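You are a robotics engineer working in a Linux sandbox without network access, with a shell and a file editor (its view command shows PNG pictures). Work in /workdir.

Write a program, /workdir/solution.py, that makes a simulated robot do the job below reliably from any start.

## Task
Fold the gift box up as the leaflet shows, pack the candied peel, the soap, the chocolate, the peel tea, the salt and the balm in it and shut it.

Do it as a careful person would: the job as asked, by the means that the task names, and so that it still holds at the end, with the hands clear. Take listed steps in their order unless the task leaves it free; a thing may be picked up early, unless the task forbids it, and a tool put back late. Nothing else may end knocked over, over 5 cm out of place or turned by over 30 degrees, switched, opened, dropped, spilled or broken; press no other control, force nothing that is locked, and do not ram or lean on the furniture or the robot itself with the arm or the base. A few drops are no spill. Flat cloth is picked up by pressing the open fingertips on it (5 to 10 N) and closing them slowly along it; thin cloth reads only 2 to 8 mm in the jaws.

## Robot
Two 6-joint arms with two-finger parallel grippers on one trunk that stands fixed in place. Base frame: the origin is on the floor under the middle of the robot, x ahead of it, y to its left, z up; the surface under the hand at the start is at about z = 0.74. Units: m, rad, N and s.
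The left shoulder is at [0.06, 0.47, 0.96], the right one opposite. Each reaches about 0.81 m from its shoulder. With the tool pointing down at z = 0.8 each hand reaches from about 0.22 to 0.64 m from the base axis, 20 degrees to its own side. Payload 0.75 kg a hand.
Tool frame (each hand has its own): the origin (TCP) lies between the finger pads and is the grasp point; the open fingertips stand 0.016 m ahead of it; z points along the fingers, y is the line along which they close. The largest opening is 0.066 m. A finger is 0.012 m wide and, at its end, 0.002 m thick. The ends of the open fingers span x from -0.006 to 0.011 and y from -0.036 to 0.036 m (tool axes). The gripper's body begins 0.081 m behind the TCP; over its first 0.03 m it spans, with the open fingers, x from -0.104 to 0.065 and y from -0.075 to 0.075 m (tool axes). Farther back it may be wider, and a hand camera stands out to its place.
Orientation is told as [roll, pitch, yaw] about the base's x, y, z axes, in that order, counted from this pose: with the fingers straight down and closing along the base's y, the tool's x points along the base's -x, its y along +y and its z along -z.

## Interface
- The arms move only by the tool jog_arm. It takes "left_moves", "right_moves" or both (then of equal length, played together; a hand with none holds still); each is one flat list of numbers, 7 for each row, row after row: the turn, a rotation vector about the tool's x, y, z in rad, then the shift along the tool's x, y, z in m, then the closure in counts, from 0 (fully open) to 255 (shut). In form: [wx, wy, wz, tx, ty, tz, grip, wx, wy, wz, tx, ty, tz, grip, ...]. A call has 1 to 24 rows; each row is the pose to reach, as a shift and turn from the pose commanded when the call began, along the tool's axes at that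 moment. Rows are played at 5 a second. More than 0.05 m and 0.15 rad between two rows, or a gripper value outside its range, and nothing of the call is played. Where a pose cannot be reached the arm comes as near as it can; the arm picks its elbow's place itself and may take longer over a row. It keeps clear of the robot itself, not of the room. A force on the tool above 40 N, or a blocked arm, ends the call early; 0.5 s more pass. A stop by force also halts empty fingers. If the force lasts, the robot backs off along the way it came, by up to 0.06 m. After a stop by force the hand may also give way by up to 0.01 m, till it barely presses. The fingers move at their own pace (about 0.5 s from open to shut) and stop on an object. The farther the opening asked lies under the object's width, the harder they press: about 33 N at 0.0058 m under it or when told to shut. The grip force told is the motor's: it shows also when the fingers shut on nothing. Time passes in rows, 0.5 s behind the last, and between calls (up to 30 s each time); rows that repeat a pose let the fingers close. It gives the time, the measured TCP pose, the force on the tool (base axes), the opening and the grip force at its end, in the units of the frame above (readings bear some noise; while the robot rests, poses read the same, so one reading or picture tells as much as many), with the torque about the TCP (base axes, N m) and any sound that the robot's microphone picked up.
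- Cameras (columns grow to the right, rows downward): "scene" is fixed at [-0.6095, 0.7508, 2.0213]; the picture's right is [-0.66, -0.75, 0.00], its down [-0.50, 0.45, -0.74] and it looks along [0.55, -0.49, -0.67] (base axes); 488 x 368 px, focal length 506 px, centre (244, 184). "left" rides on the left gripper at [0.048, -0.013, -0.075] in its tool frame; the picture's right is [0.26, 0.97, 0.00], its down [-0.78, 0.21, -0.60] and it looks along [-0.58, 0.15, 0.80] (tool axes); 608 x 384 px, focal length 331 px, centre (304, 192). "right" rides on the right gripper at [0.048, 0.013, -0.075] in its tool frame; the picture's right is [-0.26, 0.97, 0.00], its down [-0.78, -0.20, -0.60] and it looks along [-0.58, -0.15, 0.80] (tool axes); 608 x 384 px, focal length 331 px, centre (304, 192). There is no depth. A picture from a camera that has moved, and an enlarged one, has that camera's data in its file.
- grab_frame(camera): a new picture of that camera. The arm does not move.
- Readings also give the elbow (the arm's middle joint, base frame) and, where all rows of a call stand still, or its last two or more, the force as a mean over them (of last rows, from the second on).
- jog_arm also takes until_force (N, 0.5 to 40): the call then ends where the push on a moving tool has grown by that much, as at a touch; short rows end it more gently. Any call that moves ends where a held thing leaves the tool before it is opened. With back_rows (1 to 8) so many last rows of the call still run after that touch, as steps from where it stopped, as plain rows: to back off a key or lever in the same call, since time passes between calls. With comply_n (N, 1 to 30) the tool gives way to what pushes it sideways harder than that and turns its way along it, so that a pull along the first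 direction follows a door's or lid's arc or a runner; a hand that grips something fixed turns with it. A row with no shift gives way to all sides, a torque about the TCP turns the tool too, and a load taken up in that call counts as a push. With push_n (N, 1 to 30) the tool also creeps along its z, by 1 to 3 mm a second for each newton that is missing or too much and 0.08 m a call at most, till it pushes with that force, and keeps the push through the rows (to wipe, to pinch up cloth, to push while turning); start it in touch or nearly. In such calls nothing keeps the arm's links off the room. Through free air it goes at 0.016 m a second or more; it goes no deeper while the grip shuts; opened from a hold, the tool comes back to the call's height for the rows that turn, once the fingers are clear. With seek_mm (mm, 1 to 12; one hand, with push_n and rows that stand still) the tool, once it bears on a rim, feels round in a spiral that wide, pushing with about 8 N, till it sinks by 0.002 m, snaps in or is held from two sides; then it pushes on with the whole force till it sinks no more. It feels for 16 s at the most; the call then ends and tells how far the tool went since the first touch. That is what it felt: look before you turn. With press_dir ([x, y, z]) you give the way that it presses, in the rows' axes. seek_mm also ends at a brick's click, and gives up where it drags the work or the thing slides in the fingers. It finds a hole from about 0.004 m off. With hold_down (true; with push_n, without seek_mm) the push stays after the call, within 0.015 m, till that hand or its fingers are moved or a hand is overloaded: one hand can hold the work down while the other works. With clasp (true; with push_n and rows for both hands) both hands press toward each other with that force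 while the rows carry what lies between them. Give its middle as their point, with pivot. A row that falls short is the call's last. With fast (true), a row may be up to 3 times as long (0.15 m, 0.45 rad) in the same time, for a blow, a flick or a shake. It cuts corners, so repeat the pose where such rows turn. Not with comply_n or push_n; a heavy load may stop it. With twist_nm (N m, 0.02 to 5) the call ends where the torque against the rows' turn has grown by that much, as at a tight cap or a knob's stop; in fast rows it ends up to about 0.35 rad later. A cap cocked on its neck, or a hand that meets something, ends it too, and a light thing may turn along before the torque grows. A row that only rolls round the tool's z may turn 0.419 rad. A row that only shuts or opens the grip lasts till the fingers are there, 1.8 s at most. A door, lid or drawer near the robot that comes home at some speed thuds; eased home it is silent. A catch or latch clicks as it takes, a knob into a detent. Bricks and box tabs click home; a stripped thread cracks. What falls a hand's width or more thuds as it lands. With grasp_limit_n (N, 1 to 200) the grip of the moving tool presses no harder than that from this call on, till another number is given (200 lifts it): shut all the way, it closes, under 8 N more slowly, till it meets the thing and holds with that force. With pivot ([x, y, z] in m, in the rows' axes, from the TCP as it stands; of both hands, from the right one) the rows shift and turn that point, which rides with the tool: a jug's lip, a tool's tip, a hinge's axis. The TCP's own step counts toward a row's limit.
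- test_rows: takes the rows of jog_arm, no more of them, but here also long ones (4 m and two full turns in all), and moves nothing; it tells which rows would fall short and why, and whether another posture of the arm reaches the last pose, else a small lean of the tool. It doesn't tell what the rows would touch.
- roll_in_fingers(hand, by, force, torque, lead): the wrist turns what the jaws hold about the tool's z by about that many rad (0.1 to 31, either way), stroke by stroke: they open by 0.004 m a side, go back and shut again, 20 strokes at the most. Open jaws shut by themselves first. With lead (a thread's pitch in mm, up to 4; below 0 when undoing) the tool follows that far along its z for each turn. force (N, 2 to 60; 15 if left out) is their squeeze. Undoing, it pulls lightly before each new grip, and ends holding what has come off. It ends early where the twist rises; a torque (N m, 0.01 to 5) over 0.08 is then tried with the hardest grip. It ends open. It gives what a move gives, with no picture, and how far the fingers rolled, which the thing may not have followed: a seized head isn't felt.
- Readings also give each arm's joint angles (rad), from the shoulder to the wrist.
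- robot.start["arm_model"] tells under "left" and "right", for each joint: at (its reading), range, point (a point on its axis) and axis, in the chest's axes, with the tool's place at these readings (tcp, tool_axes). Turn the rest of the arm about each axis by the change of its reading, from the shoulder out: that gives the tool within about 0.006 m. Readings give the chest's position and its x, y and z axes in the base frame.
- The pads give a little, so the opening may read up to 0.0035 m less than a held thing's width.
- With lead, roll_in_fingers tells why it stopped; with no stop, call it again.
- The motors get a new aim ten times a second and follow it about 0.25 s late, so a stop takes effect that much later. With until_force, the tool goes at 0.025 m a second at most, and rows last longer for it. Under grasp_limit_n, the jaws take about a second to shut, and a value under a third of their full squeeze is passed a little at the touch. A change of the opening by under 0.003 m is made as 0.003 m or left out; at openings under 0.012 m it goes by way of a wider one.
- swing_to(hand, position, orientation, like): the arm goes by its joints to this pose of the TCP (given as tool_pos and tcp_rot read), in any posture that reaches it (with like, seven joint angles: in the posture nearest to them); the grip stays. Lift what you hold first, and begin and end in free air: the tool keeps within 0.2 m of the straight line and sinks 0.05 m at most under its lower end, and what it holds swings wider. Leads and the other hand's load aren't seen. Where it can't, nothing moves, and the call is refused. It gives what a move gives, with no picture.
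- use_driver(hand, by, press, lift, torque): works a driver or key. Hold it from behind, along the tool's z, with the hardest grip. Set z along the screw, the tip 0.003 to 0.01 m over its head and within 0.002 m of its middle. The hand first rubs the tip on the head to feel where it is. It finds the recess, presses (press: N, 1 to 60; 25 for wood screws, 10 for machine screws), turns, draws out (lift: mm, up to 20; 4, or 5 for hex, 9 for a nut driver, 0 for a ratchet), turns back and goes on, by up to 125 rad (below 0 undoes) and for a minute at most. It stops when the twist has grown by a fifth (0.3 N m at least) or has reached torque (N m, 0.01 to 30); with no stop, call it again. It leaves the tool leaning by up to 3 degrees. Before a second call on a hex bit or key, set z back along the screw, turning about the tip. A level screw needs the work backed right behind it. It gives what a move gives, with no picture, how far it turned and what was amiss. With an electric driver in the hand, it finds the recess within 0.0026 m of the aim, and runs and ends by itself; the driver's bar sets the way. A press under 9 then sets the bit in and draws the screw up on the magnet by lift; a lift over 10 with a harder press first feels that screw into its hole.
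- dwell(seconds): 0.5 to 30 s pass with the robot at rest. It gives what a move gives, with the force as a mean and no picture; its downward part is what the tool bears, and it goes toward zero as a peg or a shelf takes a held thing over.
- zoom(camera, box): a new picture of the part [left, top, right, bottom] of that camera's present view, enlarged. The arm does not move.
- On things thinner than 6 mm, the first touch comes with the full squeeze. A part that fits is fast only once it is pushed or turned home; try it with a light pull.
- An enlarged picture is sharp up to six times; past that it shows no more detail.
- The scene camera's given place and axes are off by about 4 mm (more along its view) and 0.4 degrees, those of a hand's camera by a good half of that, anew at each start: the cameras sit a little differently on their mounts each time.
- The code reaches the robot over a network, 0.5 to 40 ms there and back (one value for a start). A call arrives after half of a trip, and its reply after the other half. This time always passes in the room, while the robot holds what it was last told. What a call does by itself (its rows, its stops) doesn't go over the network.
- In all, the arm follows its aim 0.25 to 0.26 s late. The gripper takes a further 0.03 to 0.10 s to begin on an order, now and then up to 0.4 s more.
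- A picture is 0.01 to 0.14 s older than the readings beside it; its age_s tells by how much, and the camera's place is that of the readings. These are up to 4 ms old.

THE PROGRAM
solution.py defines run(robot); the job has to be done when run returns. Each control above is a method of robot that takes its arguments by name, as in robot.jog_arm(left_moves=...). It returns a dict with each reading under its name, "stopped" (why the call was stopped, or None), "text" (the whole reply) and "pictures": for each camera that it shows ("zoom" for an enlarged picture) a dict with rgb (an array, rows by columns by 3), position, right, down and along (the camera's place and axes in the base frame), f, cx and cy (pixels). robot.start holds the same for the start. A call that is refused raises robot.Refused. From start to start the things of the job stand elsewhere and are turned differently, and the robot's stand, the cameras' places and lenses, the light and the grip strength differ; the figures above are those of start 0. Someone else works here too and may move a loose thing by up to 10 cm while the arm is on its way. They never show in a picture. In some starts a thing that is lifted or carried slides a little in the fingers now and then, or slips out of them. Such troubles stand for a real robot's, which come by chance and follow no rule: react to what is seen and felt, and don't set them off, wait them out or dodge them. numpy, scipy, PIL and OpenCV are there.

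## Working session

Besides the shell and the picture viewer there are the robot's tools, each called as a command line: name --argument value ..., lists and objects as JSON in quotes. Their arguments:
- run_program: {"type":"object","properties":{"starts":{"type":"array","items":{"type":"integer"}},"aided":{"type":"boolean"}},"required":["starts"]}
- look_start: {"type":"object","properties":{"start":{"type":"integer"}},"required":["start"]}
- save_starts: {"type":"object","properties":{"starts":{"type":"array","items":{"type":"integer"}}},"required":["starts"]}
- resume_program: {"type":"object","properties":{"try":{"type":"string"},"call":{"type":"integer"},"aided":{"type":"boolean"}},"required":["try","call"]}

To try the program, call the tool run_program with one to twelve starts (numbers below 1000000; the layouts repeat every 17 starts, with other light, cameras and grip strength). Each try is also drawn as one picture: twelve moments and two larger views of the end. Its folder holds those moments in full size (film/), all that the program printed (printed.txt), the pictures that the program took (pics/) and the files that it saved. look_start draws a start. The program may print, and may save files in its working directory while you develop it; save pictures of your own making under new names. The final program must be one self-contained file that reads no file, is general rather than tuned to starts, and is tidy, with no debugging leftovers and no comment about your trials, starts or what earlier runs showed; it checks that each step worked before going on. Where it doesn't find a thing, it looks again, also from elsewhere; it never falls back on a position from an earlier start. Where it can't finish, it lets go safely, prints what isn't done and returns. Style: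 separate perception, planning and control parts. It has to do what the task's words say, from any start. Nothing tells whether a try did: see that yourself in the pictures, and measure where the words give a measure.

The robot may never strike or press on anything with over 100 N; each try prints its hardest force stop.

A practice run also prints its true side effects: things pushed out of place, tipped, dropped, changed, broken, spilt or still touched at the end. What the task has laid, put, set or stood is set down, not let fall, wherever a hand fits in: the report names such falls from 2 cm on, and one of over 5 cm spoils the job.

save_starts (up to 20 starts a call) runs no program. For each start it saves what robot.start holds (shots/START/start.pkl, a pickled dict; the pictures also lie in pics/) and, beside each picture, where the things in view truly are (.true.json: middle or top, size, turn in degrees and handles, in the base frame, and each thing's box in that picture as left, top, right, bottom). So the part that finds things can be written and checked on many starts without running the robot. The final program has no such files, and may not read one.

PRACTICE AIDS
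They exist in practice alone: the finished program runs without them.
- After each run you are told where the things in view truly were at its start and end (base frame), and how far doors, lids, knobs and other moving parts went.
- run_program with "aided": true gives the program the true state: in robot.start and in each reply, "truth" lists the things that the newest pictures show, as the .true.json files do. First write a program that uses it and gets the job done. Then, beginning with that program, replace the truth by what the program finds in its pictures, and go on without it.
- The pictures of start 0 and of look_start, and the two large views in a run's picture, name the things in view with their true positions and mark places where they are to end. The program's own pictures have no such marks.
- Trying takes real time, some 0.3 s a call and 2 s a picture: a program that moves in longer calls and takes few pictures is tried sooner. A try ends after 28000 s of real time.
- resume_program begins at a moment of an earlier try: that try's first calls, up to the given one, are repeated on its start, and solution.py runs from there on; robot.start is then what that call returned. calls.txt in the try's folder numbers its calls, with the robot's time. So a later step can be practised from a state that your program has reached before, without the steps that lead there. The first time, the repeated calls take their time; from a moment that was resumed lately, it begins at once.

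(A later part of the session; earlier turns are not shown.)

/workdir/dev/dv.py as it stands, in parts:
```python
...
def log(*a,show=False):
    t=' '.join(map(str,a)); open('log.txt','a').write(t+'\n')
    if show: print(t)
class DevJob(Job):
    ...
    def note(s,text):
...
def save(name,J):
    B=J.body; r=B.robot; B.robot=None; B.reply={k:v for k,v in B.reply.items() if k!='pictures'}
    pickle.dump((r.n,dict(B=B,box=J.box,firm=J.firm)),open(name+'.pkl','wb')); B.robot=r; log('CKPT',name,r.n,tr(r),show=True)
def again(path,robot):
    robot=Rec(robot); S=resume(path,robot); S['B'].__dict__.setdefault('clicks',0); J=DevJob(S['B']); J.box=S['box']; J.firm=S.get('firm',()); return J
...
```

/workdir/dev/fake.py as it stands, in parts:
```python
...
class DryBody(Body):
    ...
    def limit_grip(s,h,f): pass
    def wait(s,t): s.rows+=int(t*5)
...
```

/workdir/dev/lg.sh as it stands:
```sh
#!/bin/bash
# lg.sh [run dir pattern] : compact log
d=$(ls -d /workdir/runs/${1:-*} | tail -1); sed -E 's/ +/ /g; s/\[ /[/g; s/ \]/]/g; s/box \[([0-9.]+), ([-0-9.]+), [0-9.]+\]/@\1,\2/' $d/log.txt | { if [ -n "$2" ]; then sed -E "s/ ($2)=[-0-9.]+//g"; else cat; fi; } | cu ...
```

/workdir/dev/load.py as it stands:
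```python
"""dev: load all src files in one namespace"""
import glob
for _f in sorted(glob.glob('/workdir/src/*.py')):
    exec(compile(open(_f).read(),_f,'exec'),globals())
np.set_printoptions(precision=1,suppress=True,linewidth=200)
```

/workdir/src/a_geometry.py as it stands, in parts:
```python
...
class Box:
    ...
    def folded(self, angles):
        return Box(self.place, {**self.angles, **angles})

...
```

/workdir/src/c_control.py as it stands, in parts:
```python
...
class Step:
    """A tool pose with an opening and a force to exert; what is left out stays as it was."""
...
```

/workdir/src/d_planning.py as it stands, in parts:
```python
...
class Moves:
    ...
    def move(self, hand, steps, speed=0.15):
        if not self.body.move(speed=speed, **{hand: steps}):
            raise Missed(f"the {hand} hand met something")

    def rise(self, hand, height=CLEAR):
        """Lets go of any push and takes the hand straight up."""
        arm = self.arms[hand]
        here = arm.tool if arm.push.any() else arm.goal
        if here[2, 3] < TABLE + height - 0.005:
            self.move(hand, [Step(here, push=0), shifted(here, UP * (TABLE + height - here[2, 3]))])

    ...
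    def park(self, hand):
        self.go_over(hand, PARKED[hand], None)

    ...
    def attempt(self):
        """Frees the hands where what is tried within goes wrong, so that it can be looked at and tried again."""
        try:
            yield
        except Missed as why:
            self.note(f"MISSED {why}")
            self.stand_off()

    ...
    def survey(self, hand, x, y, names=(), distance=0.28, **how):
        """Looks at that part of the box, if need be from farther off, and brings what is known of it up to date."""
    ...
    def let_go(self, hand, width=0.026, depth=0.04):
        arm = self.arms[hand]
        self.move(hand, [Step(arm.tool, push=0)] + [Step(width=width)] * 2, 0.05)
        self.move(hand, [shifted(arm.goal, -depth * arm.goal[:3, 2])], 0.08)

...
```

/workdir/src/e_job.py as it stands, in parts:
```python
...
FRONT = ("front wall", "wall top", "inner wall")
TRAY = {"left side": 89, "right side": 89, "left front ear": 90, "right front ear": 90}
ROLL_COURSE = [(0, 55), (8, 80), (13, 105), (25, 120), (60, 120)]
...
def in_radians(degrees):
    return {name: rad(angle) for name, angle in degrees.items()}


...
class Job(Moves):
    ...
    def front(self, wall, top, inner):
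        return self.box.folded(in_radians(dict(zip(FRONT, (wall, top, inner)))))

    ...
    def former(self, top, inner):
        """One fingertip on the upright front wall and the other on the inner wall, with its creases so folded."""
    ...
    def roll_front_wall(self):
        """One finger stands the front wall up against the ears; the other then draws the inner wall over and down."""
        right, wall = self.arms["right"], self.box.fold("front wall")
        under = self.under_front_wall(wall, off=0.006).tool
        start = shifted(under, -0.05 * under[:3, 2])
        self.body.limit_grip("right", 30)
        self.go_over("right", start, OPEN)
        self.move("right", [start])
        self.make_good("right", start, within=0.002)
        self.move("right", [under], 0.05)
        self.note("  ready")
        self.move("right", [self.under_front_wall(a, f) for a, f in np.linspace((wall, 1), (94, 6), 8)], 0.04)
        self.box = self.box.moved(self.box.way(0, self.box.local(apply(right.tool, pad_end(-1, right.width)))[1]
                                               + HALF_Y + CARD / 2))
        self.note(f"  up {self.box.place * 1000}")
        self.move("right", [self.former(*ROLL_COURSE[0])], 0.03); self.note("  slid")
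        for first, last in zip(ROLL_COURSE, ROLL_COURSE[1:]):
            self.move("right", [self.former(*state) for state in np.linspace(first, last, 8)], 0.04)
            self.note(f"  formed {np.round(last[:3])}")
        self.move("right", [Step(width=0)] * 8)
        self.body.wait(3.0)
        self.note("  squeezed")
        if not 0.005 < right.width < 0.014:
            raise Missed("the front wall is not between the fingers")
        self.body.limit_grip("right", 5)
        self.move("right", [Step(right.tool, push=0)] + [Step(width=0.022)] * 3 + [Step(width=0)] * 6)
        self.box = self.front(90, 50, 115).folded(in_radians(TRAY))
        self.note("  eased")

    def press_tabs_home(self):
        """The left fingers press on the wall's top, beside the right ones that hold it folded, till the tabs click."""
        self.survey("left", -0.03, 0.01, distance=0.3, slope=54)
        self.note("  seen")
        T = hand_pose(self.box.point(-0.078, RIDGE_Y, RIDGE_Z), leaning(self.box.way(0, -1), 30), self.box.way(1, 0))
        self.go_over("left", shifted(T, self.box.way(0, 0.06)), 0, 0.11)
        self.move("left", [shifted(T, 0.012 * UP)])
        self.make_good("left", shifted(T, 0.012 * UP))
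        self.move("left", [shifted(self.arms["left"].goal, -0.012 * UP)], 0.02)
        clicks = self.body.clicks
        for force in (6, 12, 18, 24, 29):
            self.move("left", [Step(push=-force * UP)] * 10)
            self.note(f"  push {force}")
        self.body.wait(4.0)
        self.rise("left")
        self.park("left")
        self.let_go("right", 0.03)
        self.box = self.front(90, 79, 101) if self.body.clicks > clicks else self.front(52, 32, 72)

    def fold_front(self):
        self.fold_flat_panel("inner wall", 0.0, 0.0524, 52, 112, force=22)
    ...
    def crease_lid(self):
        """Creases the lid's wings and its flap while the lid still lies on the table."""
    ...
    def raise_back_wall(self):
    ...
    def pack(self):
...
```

```bash
cd /workdir; python3 - <<'E'
p='src/e_job.py'; s=open(p).read()
a=s.index('        clicks = self.body.clicks'); b=s.index('        self.rise("left")\n        self.park("left")\n        self.let_go("right", 0.03)')
s=s[:a]+'''        clicks = self.body.clicks
        self.move("left", [Step(push=-force * UP) for force in (5, 10, 15)], 0.02)
        for _ in range(4):
            for squeeze, force in ((30, 15), (14, 24), (8, 29), (5, 29)):
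                self.body.limit_grip("right", squeeze)
                self.move("left", [Step(push=-force * UP)] * 10)
                self.note(f"  squeeze {squeeze} push {force}")
            if self.body.clicks > clicks:
                break
        self.body.wait(4.0)
'''+s[b:]
open(p,'w').write(s)
E
cat > solution.py <<'E'
import sys; sys.path.insert(0,'/workdir/dev')
from dv import *
def run(robot):
    J=again('070_start11/rolled',robot); J.verbose=True; J.watch='right'
    with J.attempt():
        J.press_tabs_home()
    J.survey("right", 0, -0.07, ["front wall", "inner wall"]); J.note('front'); save('fold_front',J)
E
```

```text
(no output)
```

resume_program --try "070_start11" --call 572 --aided true

```text
start 11: the program ran to its end; ended at 896 s after 36 calls; force stops 0; side effects: none; picture: runs/071_start11/film.png
truly, at the start (base frame, m): gift box middle [0.399, 0.06, 0.741], turned 14.0 degrees; candied peel middle [0.353, -0.23, 0.749], turned -71.0 degrees; gift box inside top [0.398, 0.061, 0.743], turned 14.0 degrees; soap middle [0.479, -0.242, 0.749], turned -123.0 degrees; chocolate middle [0.572, -0.156, 0.748], turned -77.0 degrees; peel tea middle [0.299, -0.372, 0.749], turned -97.0 degrees; salt middle [0.419, -0.365, 0.749], turned -114.0 degrees; balm middle [0.607, -0.331, 0.748], turned -76.0 degrees; gift box left side middle [0.278, 0.029, 0.741], turned to 0.0 degrees (shut 90.0, open 0.0); gift box left front ear middle [0.305, -0.075, 0.741], turned to -0.0 degrees (shut 90.0, open 0.0); gift box left back ear middle [0.252, 0.133, 0.741], turned to 0.0 degrees (shut 90.0, open 0.0); gift box front wall middle [0.426, -0.046, 0.741], turned to -0.0 degrees (shut 90.0, open 0.0); gift box wall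 top middle [0.433, -0.076, 0.741], turned to -0.0 degrees (shut 90.0, open 0.0); gift box back wall middle [0.372, 0.166, 0.741], turned to -0.0 degrees (shut 90.0, open 0.0); gift box inner wall middle [0.441, -0.106, 0.741], turned to -0.0 degrees (shut 90.0, open 0.0); gift box left lid wing middle [0.236, 0.242, 0.741], turned to 0.0 degrees (shut 90.0, open 0.0)
truly, at the end (base frame, m): gift box middle [0.354, 0.04, 0.742], turned 4.0 degrees; candied peel middle [0.353, -0.23, 0.749], turned -71.0 degrees; gift box inside top [0.354, 0.042, 0.743], turned 4.0 degrees; soap middle [0.479, -0.242, 0.749], turned -123.0 degrees; chocolate middle [0.572, -0.156, 0.748], turned -77.0 degrees; peel tea middle [0.299, -0.372, 0.749], turned -97.0 degrees; salt middle [0.419, -0.365, 0.749], turned -114.0 degrees; balm middle [0.607, -0.331, 0.748], turned -76.0 degrees; gift box wall top middle [0.359, -0.038, 0.797], turned to 78.7 degrees (shut 90.0, open 0.0); gift box left front ear middle [0.292, -0.042, 0.77], turned to 89.6 degrees (shut 90.0, open 0.0); gift box front wall middle [0.359, -0.041, 0.769], turned to 89.6 degrees (shut 90.0, open 0.0); gift box inner wall middle [0.359, -0.034, 0.771], turned to 100.4 degrees (shut 90.0, open 0.0); gift box left side middle [0.257, 0.034, 0.769], turned to 89.0 degrees (shut 90.0, open 0.0); gift box right side middle [0.451, 0.046, 0.769], turned to 89.5 degrees (shut 90.0, open 0.0); gift box lid flap middle [0.334, 0.352, 0.742], turned to 0.3 degrees (shut 90.0, open 0.0); gift box left back ear middle [0.282, 0.116, 0.77], turned to 86.7 degrees (shut 90.0, open 0.0)
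truly, parts that move: gift box left side turns from 90 (shut) to 0 (open) degrees: 0 at the start, 0 to 89 on the way, 89 at the end; gift box left front ear turns from 90 (shut) to 0 (open) degrees: -0 at the start, -0 to 90.4 on the way, 89.6 at the end; gift box left back ear turns from 90 (shut) to 0 (open) degrees: 0 at the start, 0 to 86.7 on the way, 86.7 at the end; gift box front wall turns from 90 (shut) to 0 (open) degrees: -0 at the start, -0 to 90.5 on the way, 89.6 at the end; gift box wall top turns from 90 (shut) to 0 (open) degrees: -0 at the start, -0 to 80.3 on the way, 78.7 at the end; gift box back wall turns from 90 (shut) to 0 (open) degrees: -0 at the start, -0 to -0 on the way, 0 at the end; gift box inner wall turns from 90 (shut) to 0 (open) degrees: -0 at the start, -0 to 131.1 on the way, 100.4 at the end; gift box left lid wing turns from 90 (shut) to 0 (open) degrees: 0 at the start, 0 to 0 on the way, 0 at the end
  SOUND 594 click, click
CKPT fold_front 608 box [0.354, 0.04, 0.742] y4 t0 RS=89.5 LS=89 RFE=89.6 LFE=89.6 FW=89.6 WT=78.7 IW=100.4
```

```bash
cd /workdir; dev/lg.sh '' 'RBE|LBE' | head -44
```

```text
[578] seen: L w=65.5 sq=0 F=9 e=[-0.1 0. 0.8] R w=19.7 sq=4 F=13 e=[-0.2 3. 2.4] | @0.354,0.037 y3 t0 RS=89.1 RFE=89.6 LFE=89.6 FW=89.3 WT=25.7 IW=125.4
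[589] squeeze 30 push 15: L w=0.0 sq=0 F=20 e=[1.5 1.6 -1.2] R w=11.1 sq=17 F=6 e=[0.2 1.7 1.9] | @0.353,0.038 y4 t0 RS=89.4 LS=88.9 RFE=90 LFE=89.9 FW=90.5 WT=45.3 IW=125.3
[592] squeeze 14 push 24: L w=0.0 sq=0 F=29 e=[1.9 1.7 -1.6] R w=10.5 sq=13 F=7 e=[0.8 1.3 1.3] | @0.353,0.038 y4 t0 RS=89.4 LS=89 RFE=90 LFE=89.9 FW=90.5 WT=50.6 IW=123
 SOUND 594 click, click
[595] squeeze 8 push 29: L w=0.0 sq=0 F=30 e=[1.7 3.8 -4.5] R w=9.7 sq=7 F=6 e=[0.6 1.2 0.1] | @0.353,0.038 y4 t0 RS=89.5 LS=89 RFE=90 LFE=90 FW=90.4 WT=80.1 IW=100.3
[598] squeeze 5 push 29: L w=0.0 sq=0 F=31 e=[1.7 3.8 -4.5] R w=9.7 sq=6 F=6 e=[0.6 1.3 0.1] | @0.353,0.038 y4 t0 RS=89.5 LS=89 RFE=90 LFE=90 FW=90.4 WT=80.1 IW=100.2
[608] front: (353.6,37.1,3.6) RS=90 LS=88 RFE=90 LFE=90 FW=87 WT=79 IW=9 sh=0.98 | @0.354,0.04 y4 t0 RS=89.5 LS=89 RFE=89.6 LFE=89.6 FW=89.6 WT=78.7 IW=100.4
CKPT fold_front 608 @0.354,0.04 y4 t0 RS=89.5 LS=89 RFE=89.6 LFE=89.6 FW=89.6 WT=78.7 IW=100.4
```

```bash
cd /workdir
python3 - <<'E'
p='src/e_job.py'; s=open(p).read()
s=s.replace('''        self.body.limit_grip("right", 5)
        self.move("right", [Step(right.tool, push=0)] + [Step(width=0.022)] * 3 + [Step(width=0)] * 6)
        self.box = self.front(90, 50, 115).folded(in_radians(TRAY))
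        self.note("  eased")
''','''        self.move("right", [Step(right.tool, push=0)], 0.02)
        self.box = self.front(90, 35, 128).folded(in_radians(TRAY))
''')
s=s.replace("if not 0.005 < right.width < 0.014:","if not 0.005 < right.width < 0.024:")
s=s.replace("((30, 15), (14, 24), (8, 29), (5, 29))","((30, 15), (14, 24), (8, 29), (5, 32))")
s=s.replace('''        self.move("right", [self.former(*ROLL_COURSE[0])], 0.03); self.note("  slid")
''','''        self.move("right", [self.former(*ROLL_COURSE[0])], 0.03)
''')
open(p,'w').write(s)
E
cat > solution.py <<'E'
import sys; sys.path.insert(0,'/workdir/dev')
from dv import *
def run(robot):
    J=again('071_start11/fold_front',robot); J.watch='left'
    J.box = J.front(90, 79, 101).folded(in_radians(TRAY)); J.firm = (*FRONT, *TRAY); J.park("right")
    try:
        J.crease_lid(); save('crease_lid',J); J.verbose=True; J.raise_back_wall(); save('raise_back_wall',J); J.verbose=False; J.pack(); save('pack',J)
    except Failed as e: log('FAILED',e,show=True)
E
```

```text
(no output)
```

resume_program --try "071_start11" --call 608 --aided true

```text
start 11: the program ran to its end; ended at 1443 s after 393 calls; force stops 4, the hardest at 40 N; side effects: none; picture: runs/072_start11/film.png
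truly, at the start (base frame, m): gift box middle [0.399, 0.06, 0.741], turned 14.0 degrees; candied peel middle [0.353, -0.23, 0.749], turned -71.0 degrees; gift box inside top [0.398, 0.061, 0.743], turned 14.0 degrees; soap middle [0.479, -0.242, 0.749], turned -123.0 degrees; chocolate middle [0.572, -0.156, 0.748], turned -77.0 degrees; peel tea middle [0.299, -0.372, 0.749], turned -97.0 degrees; salt middle [0.419, -0.365, 0.749], turned -114.0 degrees; balm middle [0.607, -0.331, 0.748], turned -76.0 degrees; gift box left side middle [0.278, 0.029, 0.741], turned to 0.0 degrees (shut 90.0, open 0.0); gift box left front ear middle [0.305, -0.075, 0.741], turned to -0.0 degrees (shut 90.0, open 0.0); gift box left back ear middle [0.252, 0.133, 0.741], turned to 0.0 degrees (shut 90.0, open 0.0); gift box front wall middle [0.426, -0.046, 0.741], turned to -0.0 degrees (shut 90.0, open 0.0); gift box wall top middle [0.433, -0.076, 0.741], turned to -0.0 degrees (shut 90.0, open 0.0); gift box back wall middle [0.372, 0.166, 0.741], turned to -0.0 degrees (shut 90.0, open 0.0); gift box inner wall middle [0.441, -0.106, 0.741], turned to -0.0 degrees (shut 90.0, open 0.0); gift box left lid wing middle [0.236, 0.242, 0.741], turned to 0.0 degrees (shut 90.0, open 0.0)
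truly, at the end (base frame, m): gift box middle [0.36, -0.016, 0.741], turned 0.0 degrees; candied peel middle [0.353, -0.23, 0.749], turned -71.0 degrees; gift box inside top [0.36, -0.014, 0.743], turned 0.0 degrees; soap middle [0.479, -0.242, 0.749], turned -123.0 degrees; chocolate middle [0.572, -0.156, 0.748], turned -77.0 degrees; peel tea middle [0.299, -0.372, 0.749], turned -97.0 degrees; salt middle [0.419, -0.365, 0.749], turned -114.0 degrees; balm middle [0.607, -0.331, 0.748], turned -76.0 degrees; gift box lid flap middle [0.361, 0.188, 0.922], turned to 60.8 degrees (shut 90.0, open 0.0); gift box lid middle [0.361, 0.152, 0.84], turned to 10.5 degrees (shut 90.0, open 0.0); gift box left lid wing middle [0.267, 0.137, 0.856], turned to 86.9 degrees (shut 90.0, open 0.0); gift box right lid wing middle [0.451, 0.137, 0.856], turned to 93.4 degrees (shut 90.0, open 0.0); gift box wall top middle [0.36, -0.094, 0.797], turned to 78.4 degrees (shut 90.0, open 0.0); gift box front wall middle [0.36, -0.098, 0.769], turned to 89.6 degrees (shut 90.0, open 0.0); gift box back wall middle [0.36, 0.086, 0.76], turned to 42.8 degrees (shut 90.0, open 0.0); gift box right side middle [0.457, -0.016, 0.769], turned to 89.4 degrees (shut 90.0, open 0.0)
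truly, parts that move: gift box left side turns from 90 (shut) to 0 (open) degrees: 0 at the start, 0 to 89 on the way, 88.9 at the end; gift box left front ear turns from 90 (shut) to 0 (open) degrees: -0 at the start, -0 to -0 on the way, -0 at the end; gift box left back ear turns from 90 (shut) to 0 (open) degrees: 0 at the start, 0 to 90.1 on the way, 90 at the end; gift box front wall turns from 90 (shut) to 0 (open) degrees: -0 at the start, -0 to 90.5 on the way, 89.6 at the end; gift box wall top turns from 90 (shut) to 0 (open) degrees: -0 at the start, -0 to 80.3 on the way, 78.4 at the end; gift box back wall turns from 90 (shut) to 0 (open) degrees: -0 at the start, -0.3 to 90.5 on the way, 42.8 at the end; gift box inner wall turns from 90 (shut) to 0 (open) degrees: -0 at the start, -0 to 127.5 on the way, 100.7 at the end; gift box left lid wing turns from 90 (shut) to 0 (open) degrees: 0 at the start, 0 to 147.4 on the way, 86.9 at the end
  STOP 637 stopped in row 1 (left hand): the force on the tool passed its limit at 40 N (the readings
[638] MISSED the left hand met something: (420.0,36.3,4.8) RS=89 LS=89 RBE=90 LBE=87 RFE=90 LFE=90 FW=90 WT=79 IW=101 sh=0.99 | box [0.422, 0.039, 0.742] y5 t0 LS=89 RBE=86.2 LBE=86.7
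  STOP 656 stopped in row 1 (left hand): the force on the tool passed its limit at 40 N (the readings
[657] MISSED the left hand met something: (419.8,37.0,4.7) RS=89 LS=89 RBE=90 LBE=87 RFE=90 LFE=90 FW=90 WT=79 IW=101 LW=-2 sh=0.98 | box [0.422, 0.039, 0.742] y5 t0 LS=89 RBE=86.2 LBE=86.7
  STOP 673 stopped in row 1 (left hand): the force on the tool passed its limit at 40 N (the readings
[674] MISSED the left hand met something: (419.8,36.8,4.6) RS=89 LS=89 RBE=91 LBE=87 RFE=90 LFE=90 FW=90 WT=79 IW=101 LW=-1 sh=0.99 | box [0.422, 0.039, 0.742] y5 t0 LS=89 RBE=86.2 LBE=86.7
  STOP 693 stopped in row 1 (left hand): the force on the tool passed its limit at 40 N (the readings
[694] MISSED the left hand met something: (420.0,37.0,4.7) RS=89 LS=89 RBE=91 LBE=87 RFE=90 LFE=90 FW=90 WT=79 IW=101 LW=-2 sh=0.97 | box [0.422, 0.039, 0.742] y5 t0 LS=89 RBE=86.2 LBE=86.7
CKPT crease_lid 921 box [0.43, 0.024, 0.742] y5 t0 LS=88.9 RBE=86.2 LBE=86.7 RW=93.4 LW=86.9 FLAP=60.4
CKPT raise_back_wall 991 box [0.36, -0.016, 0.741] y0 t0 LS=88.9 FW=89.6 WT=78.4 IW=100.7 LID=10.5 RW=93.4 LW=86.9 FLAP=60.8
FAILED the peel tea is out of reach
```

```bash
cd /workdir; dev/lg.sh '' 'RBE|LBE|RS|LS|RFE|LFE|FW|WT|IW' | grep -v "level\|touch" | head -70
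```

```text
 STOP 637 stopped in row 1 (left hand): the force on the tool passed its limit at 40 N (the readings
[638] MISSED the left hand met something: (420.0,36.3,4.8) sh=0.99 | @0.422,0.039 y5 t0
[644] left lid wing force 13: (419.8,37.0,4.7) LW=-2 sh=0.98 | @0.422,0.039 y5 t0
 STOP 656 stopped in row 1 (left hand): the force on the tool passed its limit at 40 N (the readings
[657] MISSED the left hand met something: (419.8,37.0,4.7) LW=-2 sh=0.98 | @0.422,0.039 y5 t0
[663] left lid wing force 10: (419.8,36.8,4.6) LW=-1 sh=0.99 | @0.422,0.039 y5 t0
 STOP 673 stopped in row 1 (left hand): the force on the tool passed its limit at 40 N (the readings
[674] MISSED the left hand met something: (419.8,36.8,4.6) LW=-1 sh=0.99 | @0.422,0.039 y5 t0
[680] left lid wing force 9: (420.0,37.0,4.7) LW=-2 sh=0.97 | @0.422,0.039 y5 t0
 STOP 693 stopped in row 1 (left hand): the force on the tool passed its limit at 40 N (the readings
[694] MISSED the left hand met something: (420.0,37.0,4.7) LW=-2 sh=0.97 | @0.422,0.039 y5 t0
[700] left lid wing force 9: (419.5,36.9,4.7) LW=-4 sh=0.96 | @0.422,0.039 y5 t0
[722] held 53 back 13.3 grip 46.0: L w=46.6 sq=0 F=13 e=[0.4 -0.5 -2.2] | 
[728] left lid wing force 9: (421.1,36.1,4.2) LW=14 sh=0.99 | @0.423,0.038 y5 t0 LW=10.8
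[738] held 71 back 17.9 grip 46.2: L w=46.8 sq=3 F=12 e=[-2.4 -0.6 -0.9] | 
[744] left lid wing force 9: (427.5,32.7,3.0) LW=34 sh=0.98 | @0.429,0.034 y3 t0 LW=31.5
[759] rolled: L w=28.3 sq=0 F=13 e=[2.2 -0.2 -1.2] | 
 STOP 761 stopped in row 7 (left hand): the held thing left the tool; the commanded pose is now the 
[763] held 157 back 23.6 grip 7.2: L w=7.8 sq=3 F=21 e=[-4.4 -0.1 -0.8] | 
[770] left lid wing force 9: (434.0,29.3,2.4) LW=79 sh=0.97 | @0.435,0.031 y3 t0 LW=87.1
[795] held 53 back 13.9 grip 46.4: L w=45.8 sq=0 F=13 e=[-3.6 0.4 -2.8] | 
[801] right lid wing force 16: (431.5,26.5,3.0) RW=4 LW=80 sh=0.94 | @0.433,0.029 y3 t0 RW=4.4 LW=87
[822] held 53 back 13.7 grip 46.3: L w=47.9 sq=5 F=16 e=[1.6 1.8 -1.7] | 
[828] right lid wing force 19: (428.2,26.3,4.3) RW=25 LW=80 sh=0.90 | @0.43,0.028 y5 t0 RW=27.3 LW=87
[837] held 88 back 21.3 grip 39.5: L w=39.9 sq=3 F=23 e=[-1.5 -0.1 -1.3] | 
[843] right lid wing force 19: (427.7,26.7,4.2) RW=57 LW=83 sh=0.90 | @0.43,0.028 y5 t0 RW=55.2 LW=87
[851] rolled: L w=29.8 sq=0 F=26 e=[-3.2 0.1 -1.9] | 
[854] held 165 back 31.7 grip 7.3: L w=10.3 sq=11 F=22 e=[1.4 0.3 -0.1] | 
[860] right lid wing force 19: (426.3,26.2,4.7) RW=95 LW=86 sh=0.92 | @0.428,0.028 y5 t0 RW=93.5 LW=86.9
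[882] held 53 back 13.4 grip 45.3: L w=45.1 sq=0 F=19 e=[-0.2 -2.8 -2.6] | 
[888] lid flap force 16: (426.6,24.4,5.1) RW=94 LW=88 FLAP=12 sh=0.88 | @0.428,0.027 y5 t0 RW=93.4 LW=86.9 FLAP=15.1
[897] held 68 back 15.4 grip 45.0: L w=48.5 sq=6 F=21 e=[0.2 -0.2 -0.3] | 
[903] lid flap force 16: (427.0,23.8,5.0) RW=94 LW=88 FLAP=41 sh=0.89 | @0.429,0.026 y5 t0 RW=93.4 LW=86.9 FLAP=40.4
[915] held 95 back 27.6 grip 32.0: L w=31.5 sq=0 F=20 e=[0.2 -3.1 -0.9] | 
[921] lid flap force 16: (428.6,21.5,5.0) RW=94 LW=87 FLAP=60 sh=0.83 | @0.43,0.024 y5 t0 RW=93.4 LW=86.9 FLAP=60.4
CKPT crease_lid 921 @0.43,0.024 y5 t0 RW=93.4 LW=86.9 FLAP=60.4
[932] gripped: L w=2.1 sq=15 F=3 e=[0.6 0.3 -0.7] | @0.429,0.024 y5 t0 LW=86.9
[955] gripped: L w=2.3 sq=16 F=5 e=[-2.5 -0.4 -1.6] R w=0.0 sq=0 F=13 e=[-0.5 -0.7 -3.1] | @0.36,-0.016 y0 t0 RW=93.4 LW=86.9 FLAP=57.8
[959] lifted: L w=2.3 sq=15 F=12 e=[1.5 4.6 -0.2] R w=0.0 sq=0 F=15 e=[-0.4 -0.7 -3.2] | @0.361,-0.016 y0 t0 LID=25.1 RW=93.4 LW=86.9 FLAP=64.1
[963] let go: L w=26.2 sq=0 F=5 e=[0.1 -0.2 0.4] R w=0.0 sq=0 F=15 e=[-0.4 -0.7 -3.1] | @0.36,-0.015 y0 t0 LID=9 RW=93.4 LW=86.9 FLAP=60.5
[968] under: L w=0.4 sq=0 F=9 e=[3.2 5.6 -3.1] R w=0.0 sq=0 F=15 e=[-0.4 -0.7 -3.2] | @0.36,-0.016 y0 t0 BW=22.6 LID=23.9 RW=93.4 LW=86.9 FLAP=61.7
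[971] wall 30 36: L w=0.4 sq=0 F=9 e=[4.6 3.7 -0.4] R w=0.0 sq=0 F=14 e=[-0.4 -0.7 -3.2] | @0.361,-0.016 y0 t0 BW=35.3 LID=22.9 RW=93.4 LW=86.9 FLAP=60.8
[974] wall 45 33: L w=0.4 sq=0 F=8 e=[3.5 2.4 -0.3] R w=0.0 sq=0 F=14 e=[-0.3 -0.9 -3.2] | @0.361,-0.016 y0 t1 BW=49.4 LID=20.9 RW=93.4 LW=86.9 FLAP=60.8
[977] wall 60 32: L w=0.6 sq=0 F=9 e=[3. 1.9 -0.1] R w=0.0 sq=0 F=15 e=[-0.3 -0.9 -3.2] | @0.361,-0.016 y0 t1 BW=64 LID=20.5 RW=93.4 LW=86.9
[979] wall 75 30: L w=0.6 sq=0 F=9 e=[1.9 1.7 -1.5] R w=0.0 sq=0 F=14 e=[-0.3 -0.9 -3.2] | @0.361,-0.016 y0 t0 BW=77.9 LID=20.4 RW=93.4 LW=86.9
[983] wall 90 28: L w=0.8 sq=0 F=10 e=[7.7 4.3 1.] R w=0.0 sq=0 F=14 e=[-0.3 -0.8 -3.2] | @0.361,-0.016 y0 t0 BW=90.5 LID=23.5 RW=93.4 LW=86.9
[985] held: L w=0.8 sq=0 F=10 e=[7.3 4.3 0.8] R w=0.0 sq=0 F=14 e=[-0.4 -0.9 -3.2] | @0.36,-0.016 y0 t0 BW=90.5 LID=23.5 RW=93.4 LW=86.9
[991] back wall: (358.6,-18.9,-0.0) BW=45 LID=8 RW=95 LW=87 FLAP=60 sh=0.79 | @0.36,-0.016 y0 t0 LID=10.5 RW=93.4 LW=86.9 FLAP=60.8
CKPT raise_back_wall 991 @0.36,-0.016 y0 t0 LID=10.5 RW=93.4 LW=86.9 FLAP=60.8
[995] packed []: (358.8,-18.9,-0.1) BW=45 LID=8 RW=95 LW=87 FLAP=60 sh=0.96 | @0.36,-0.016 y0 t0 LW=86.9 FLAP=60.8
FAILED the peel tea is out of reach
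```

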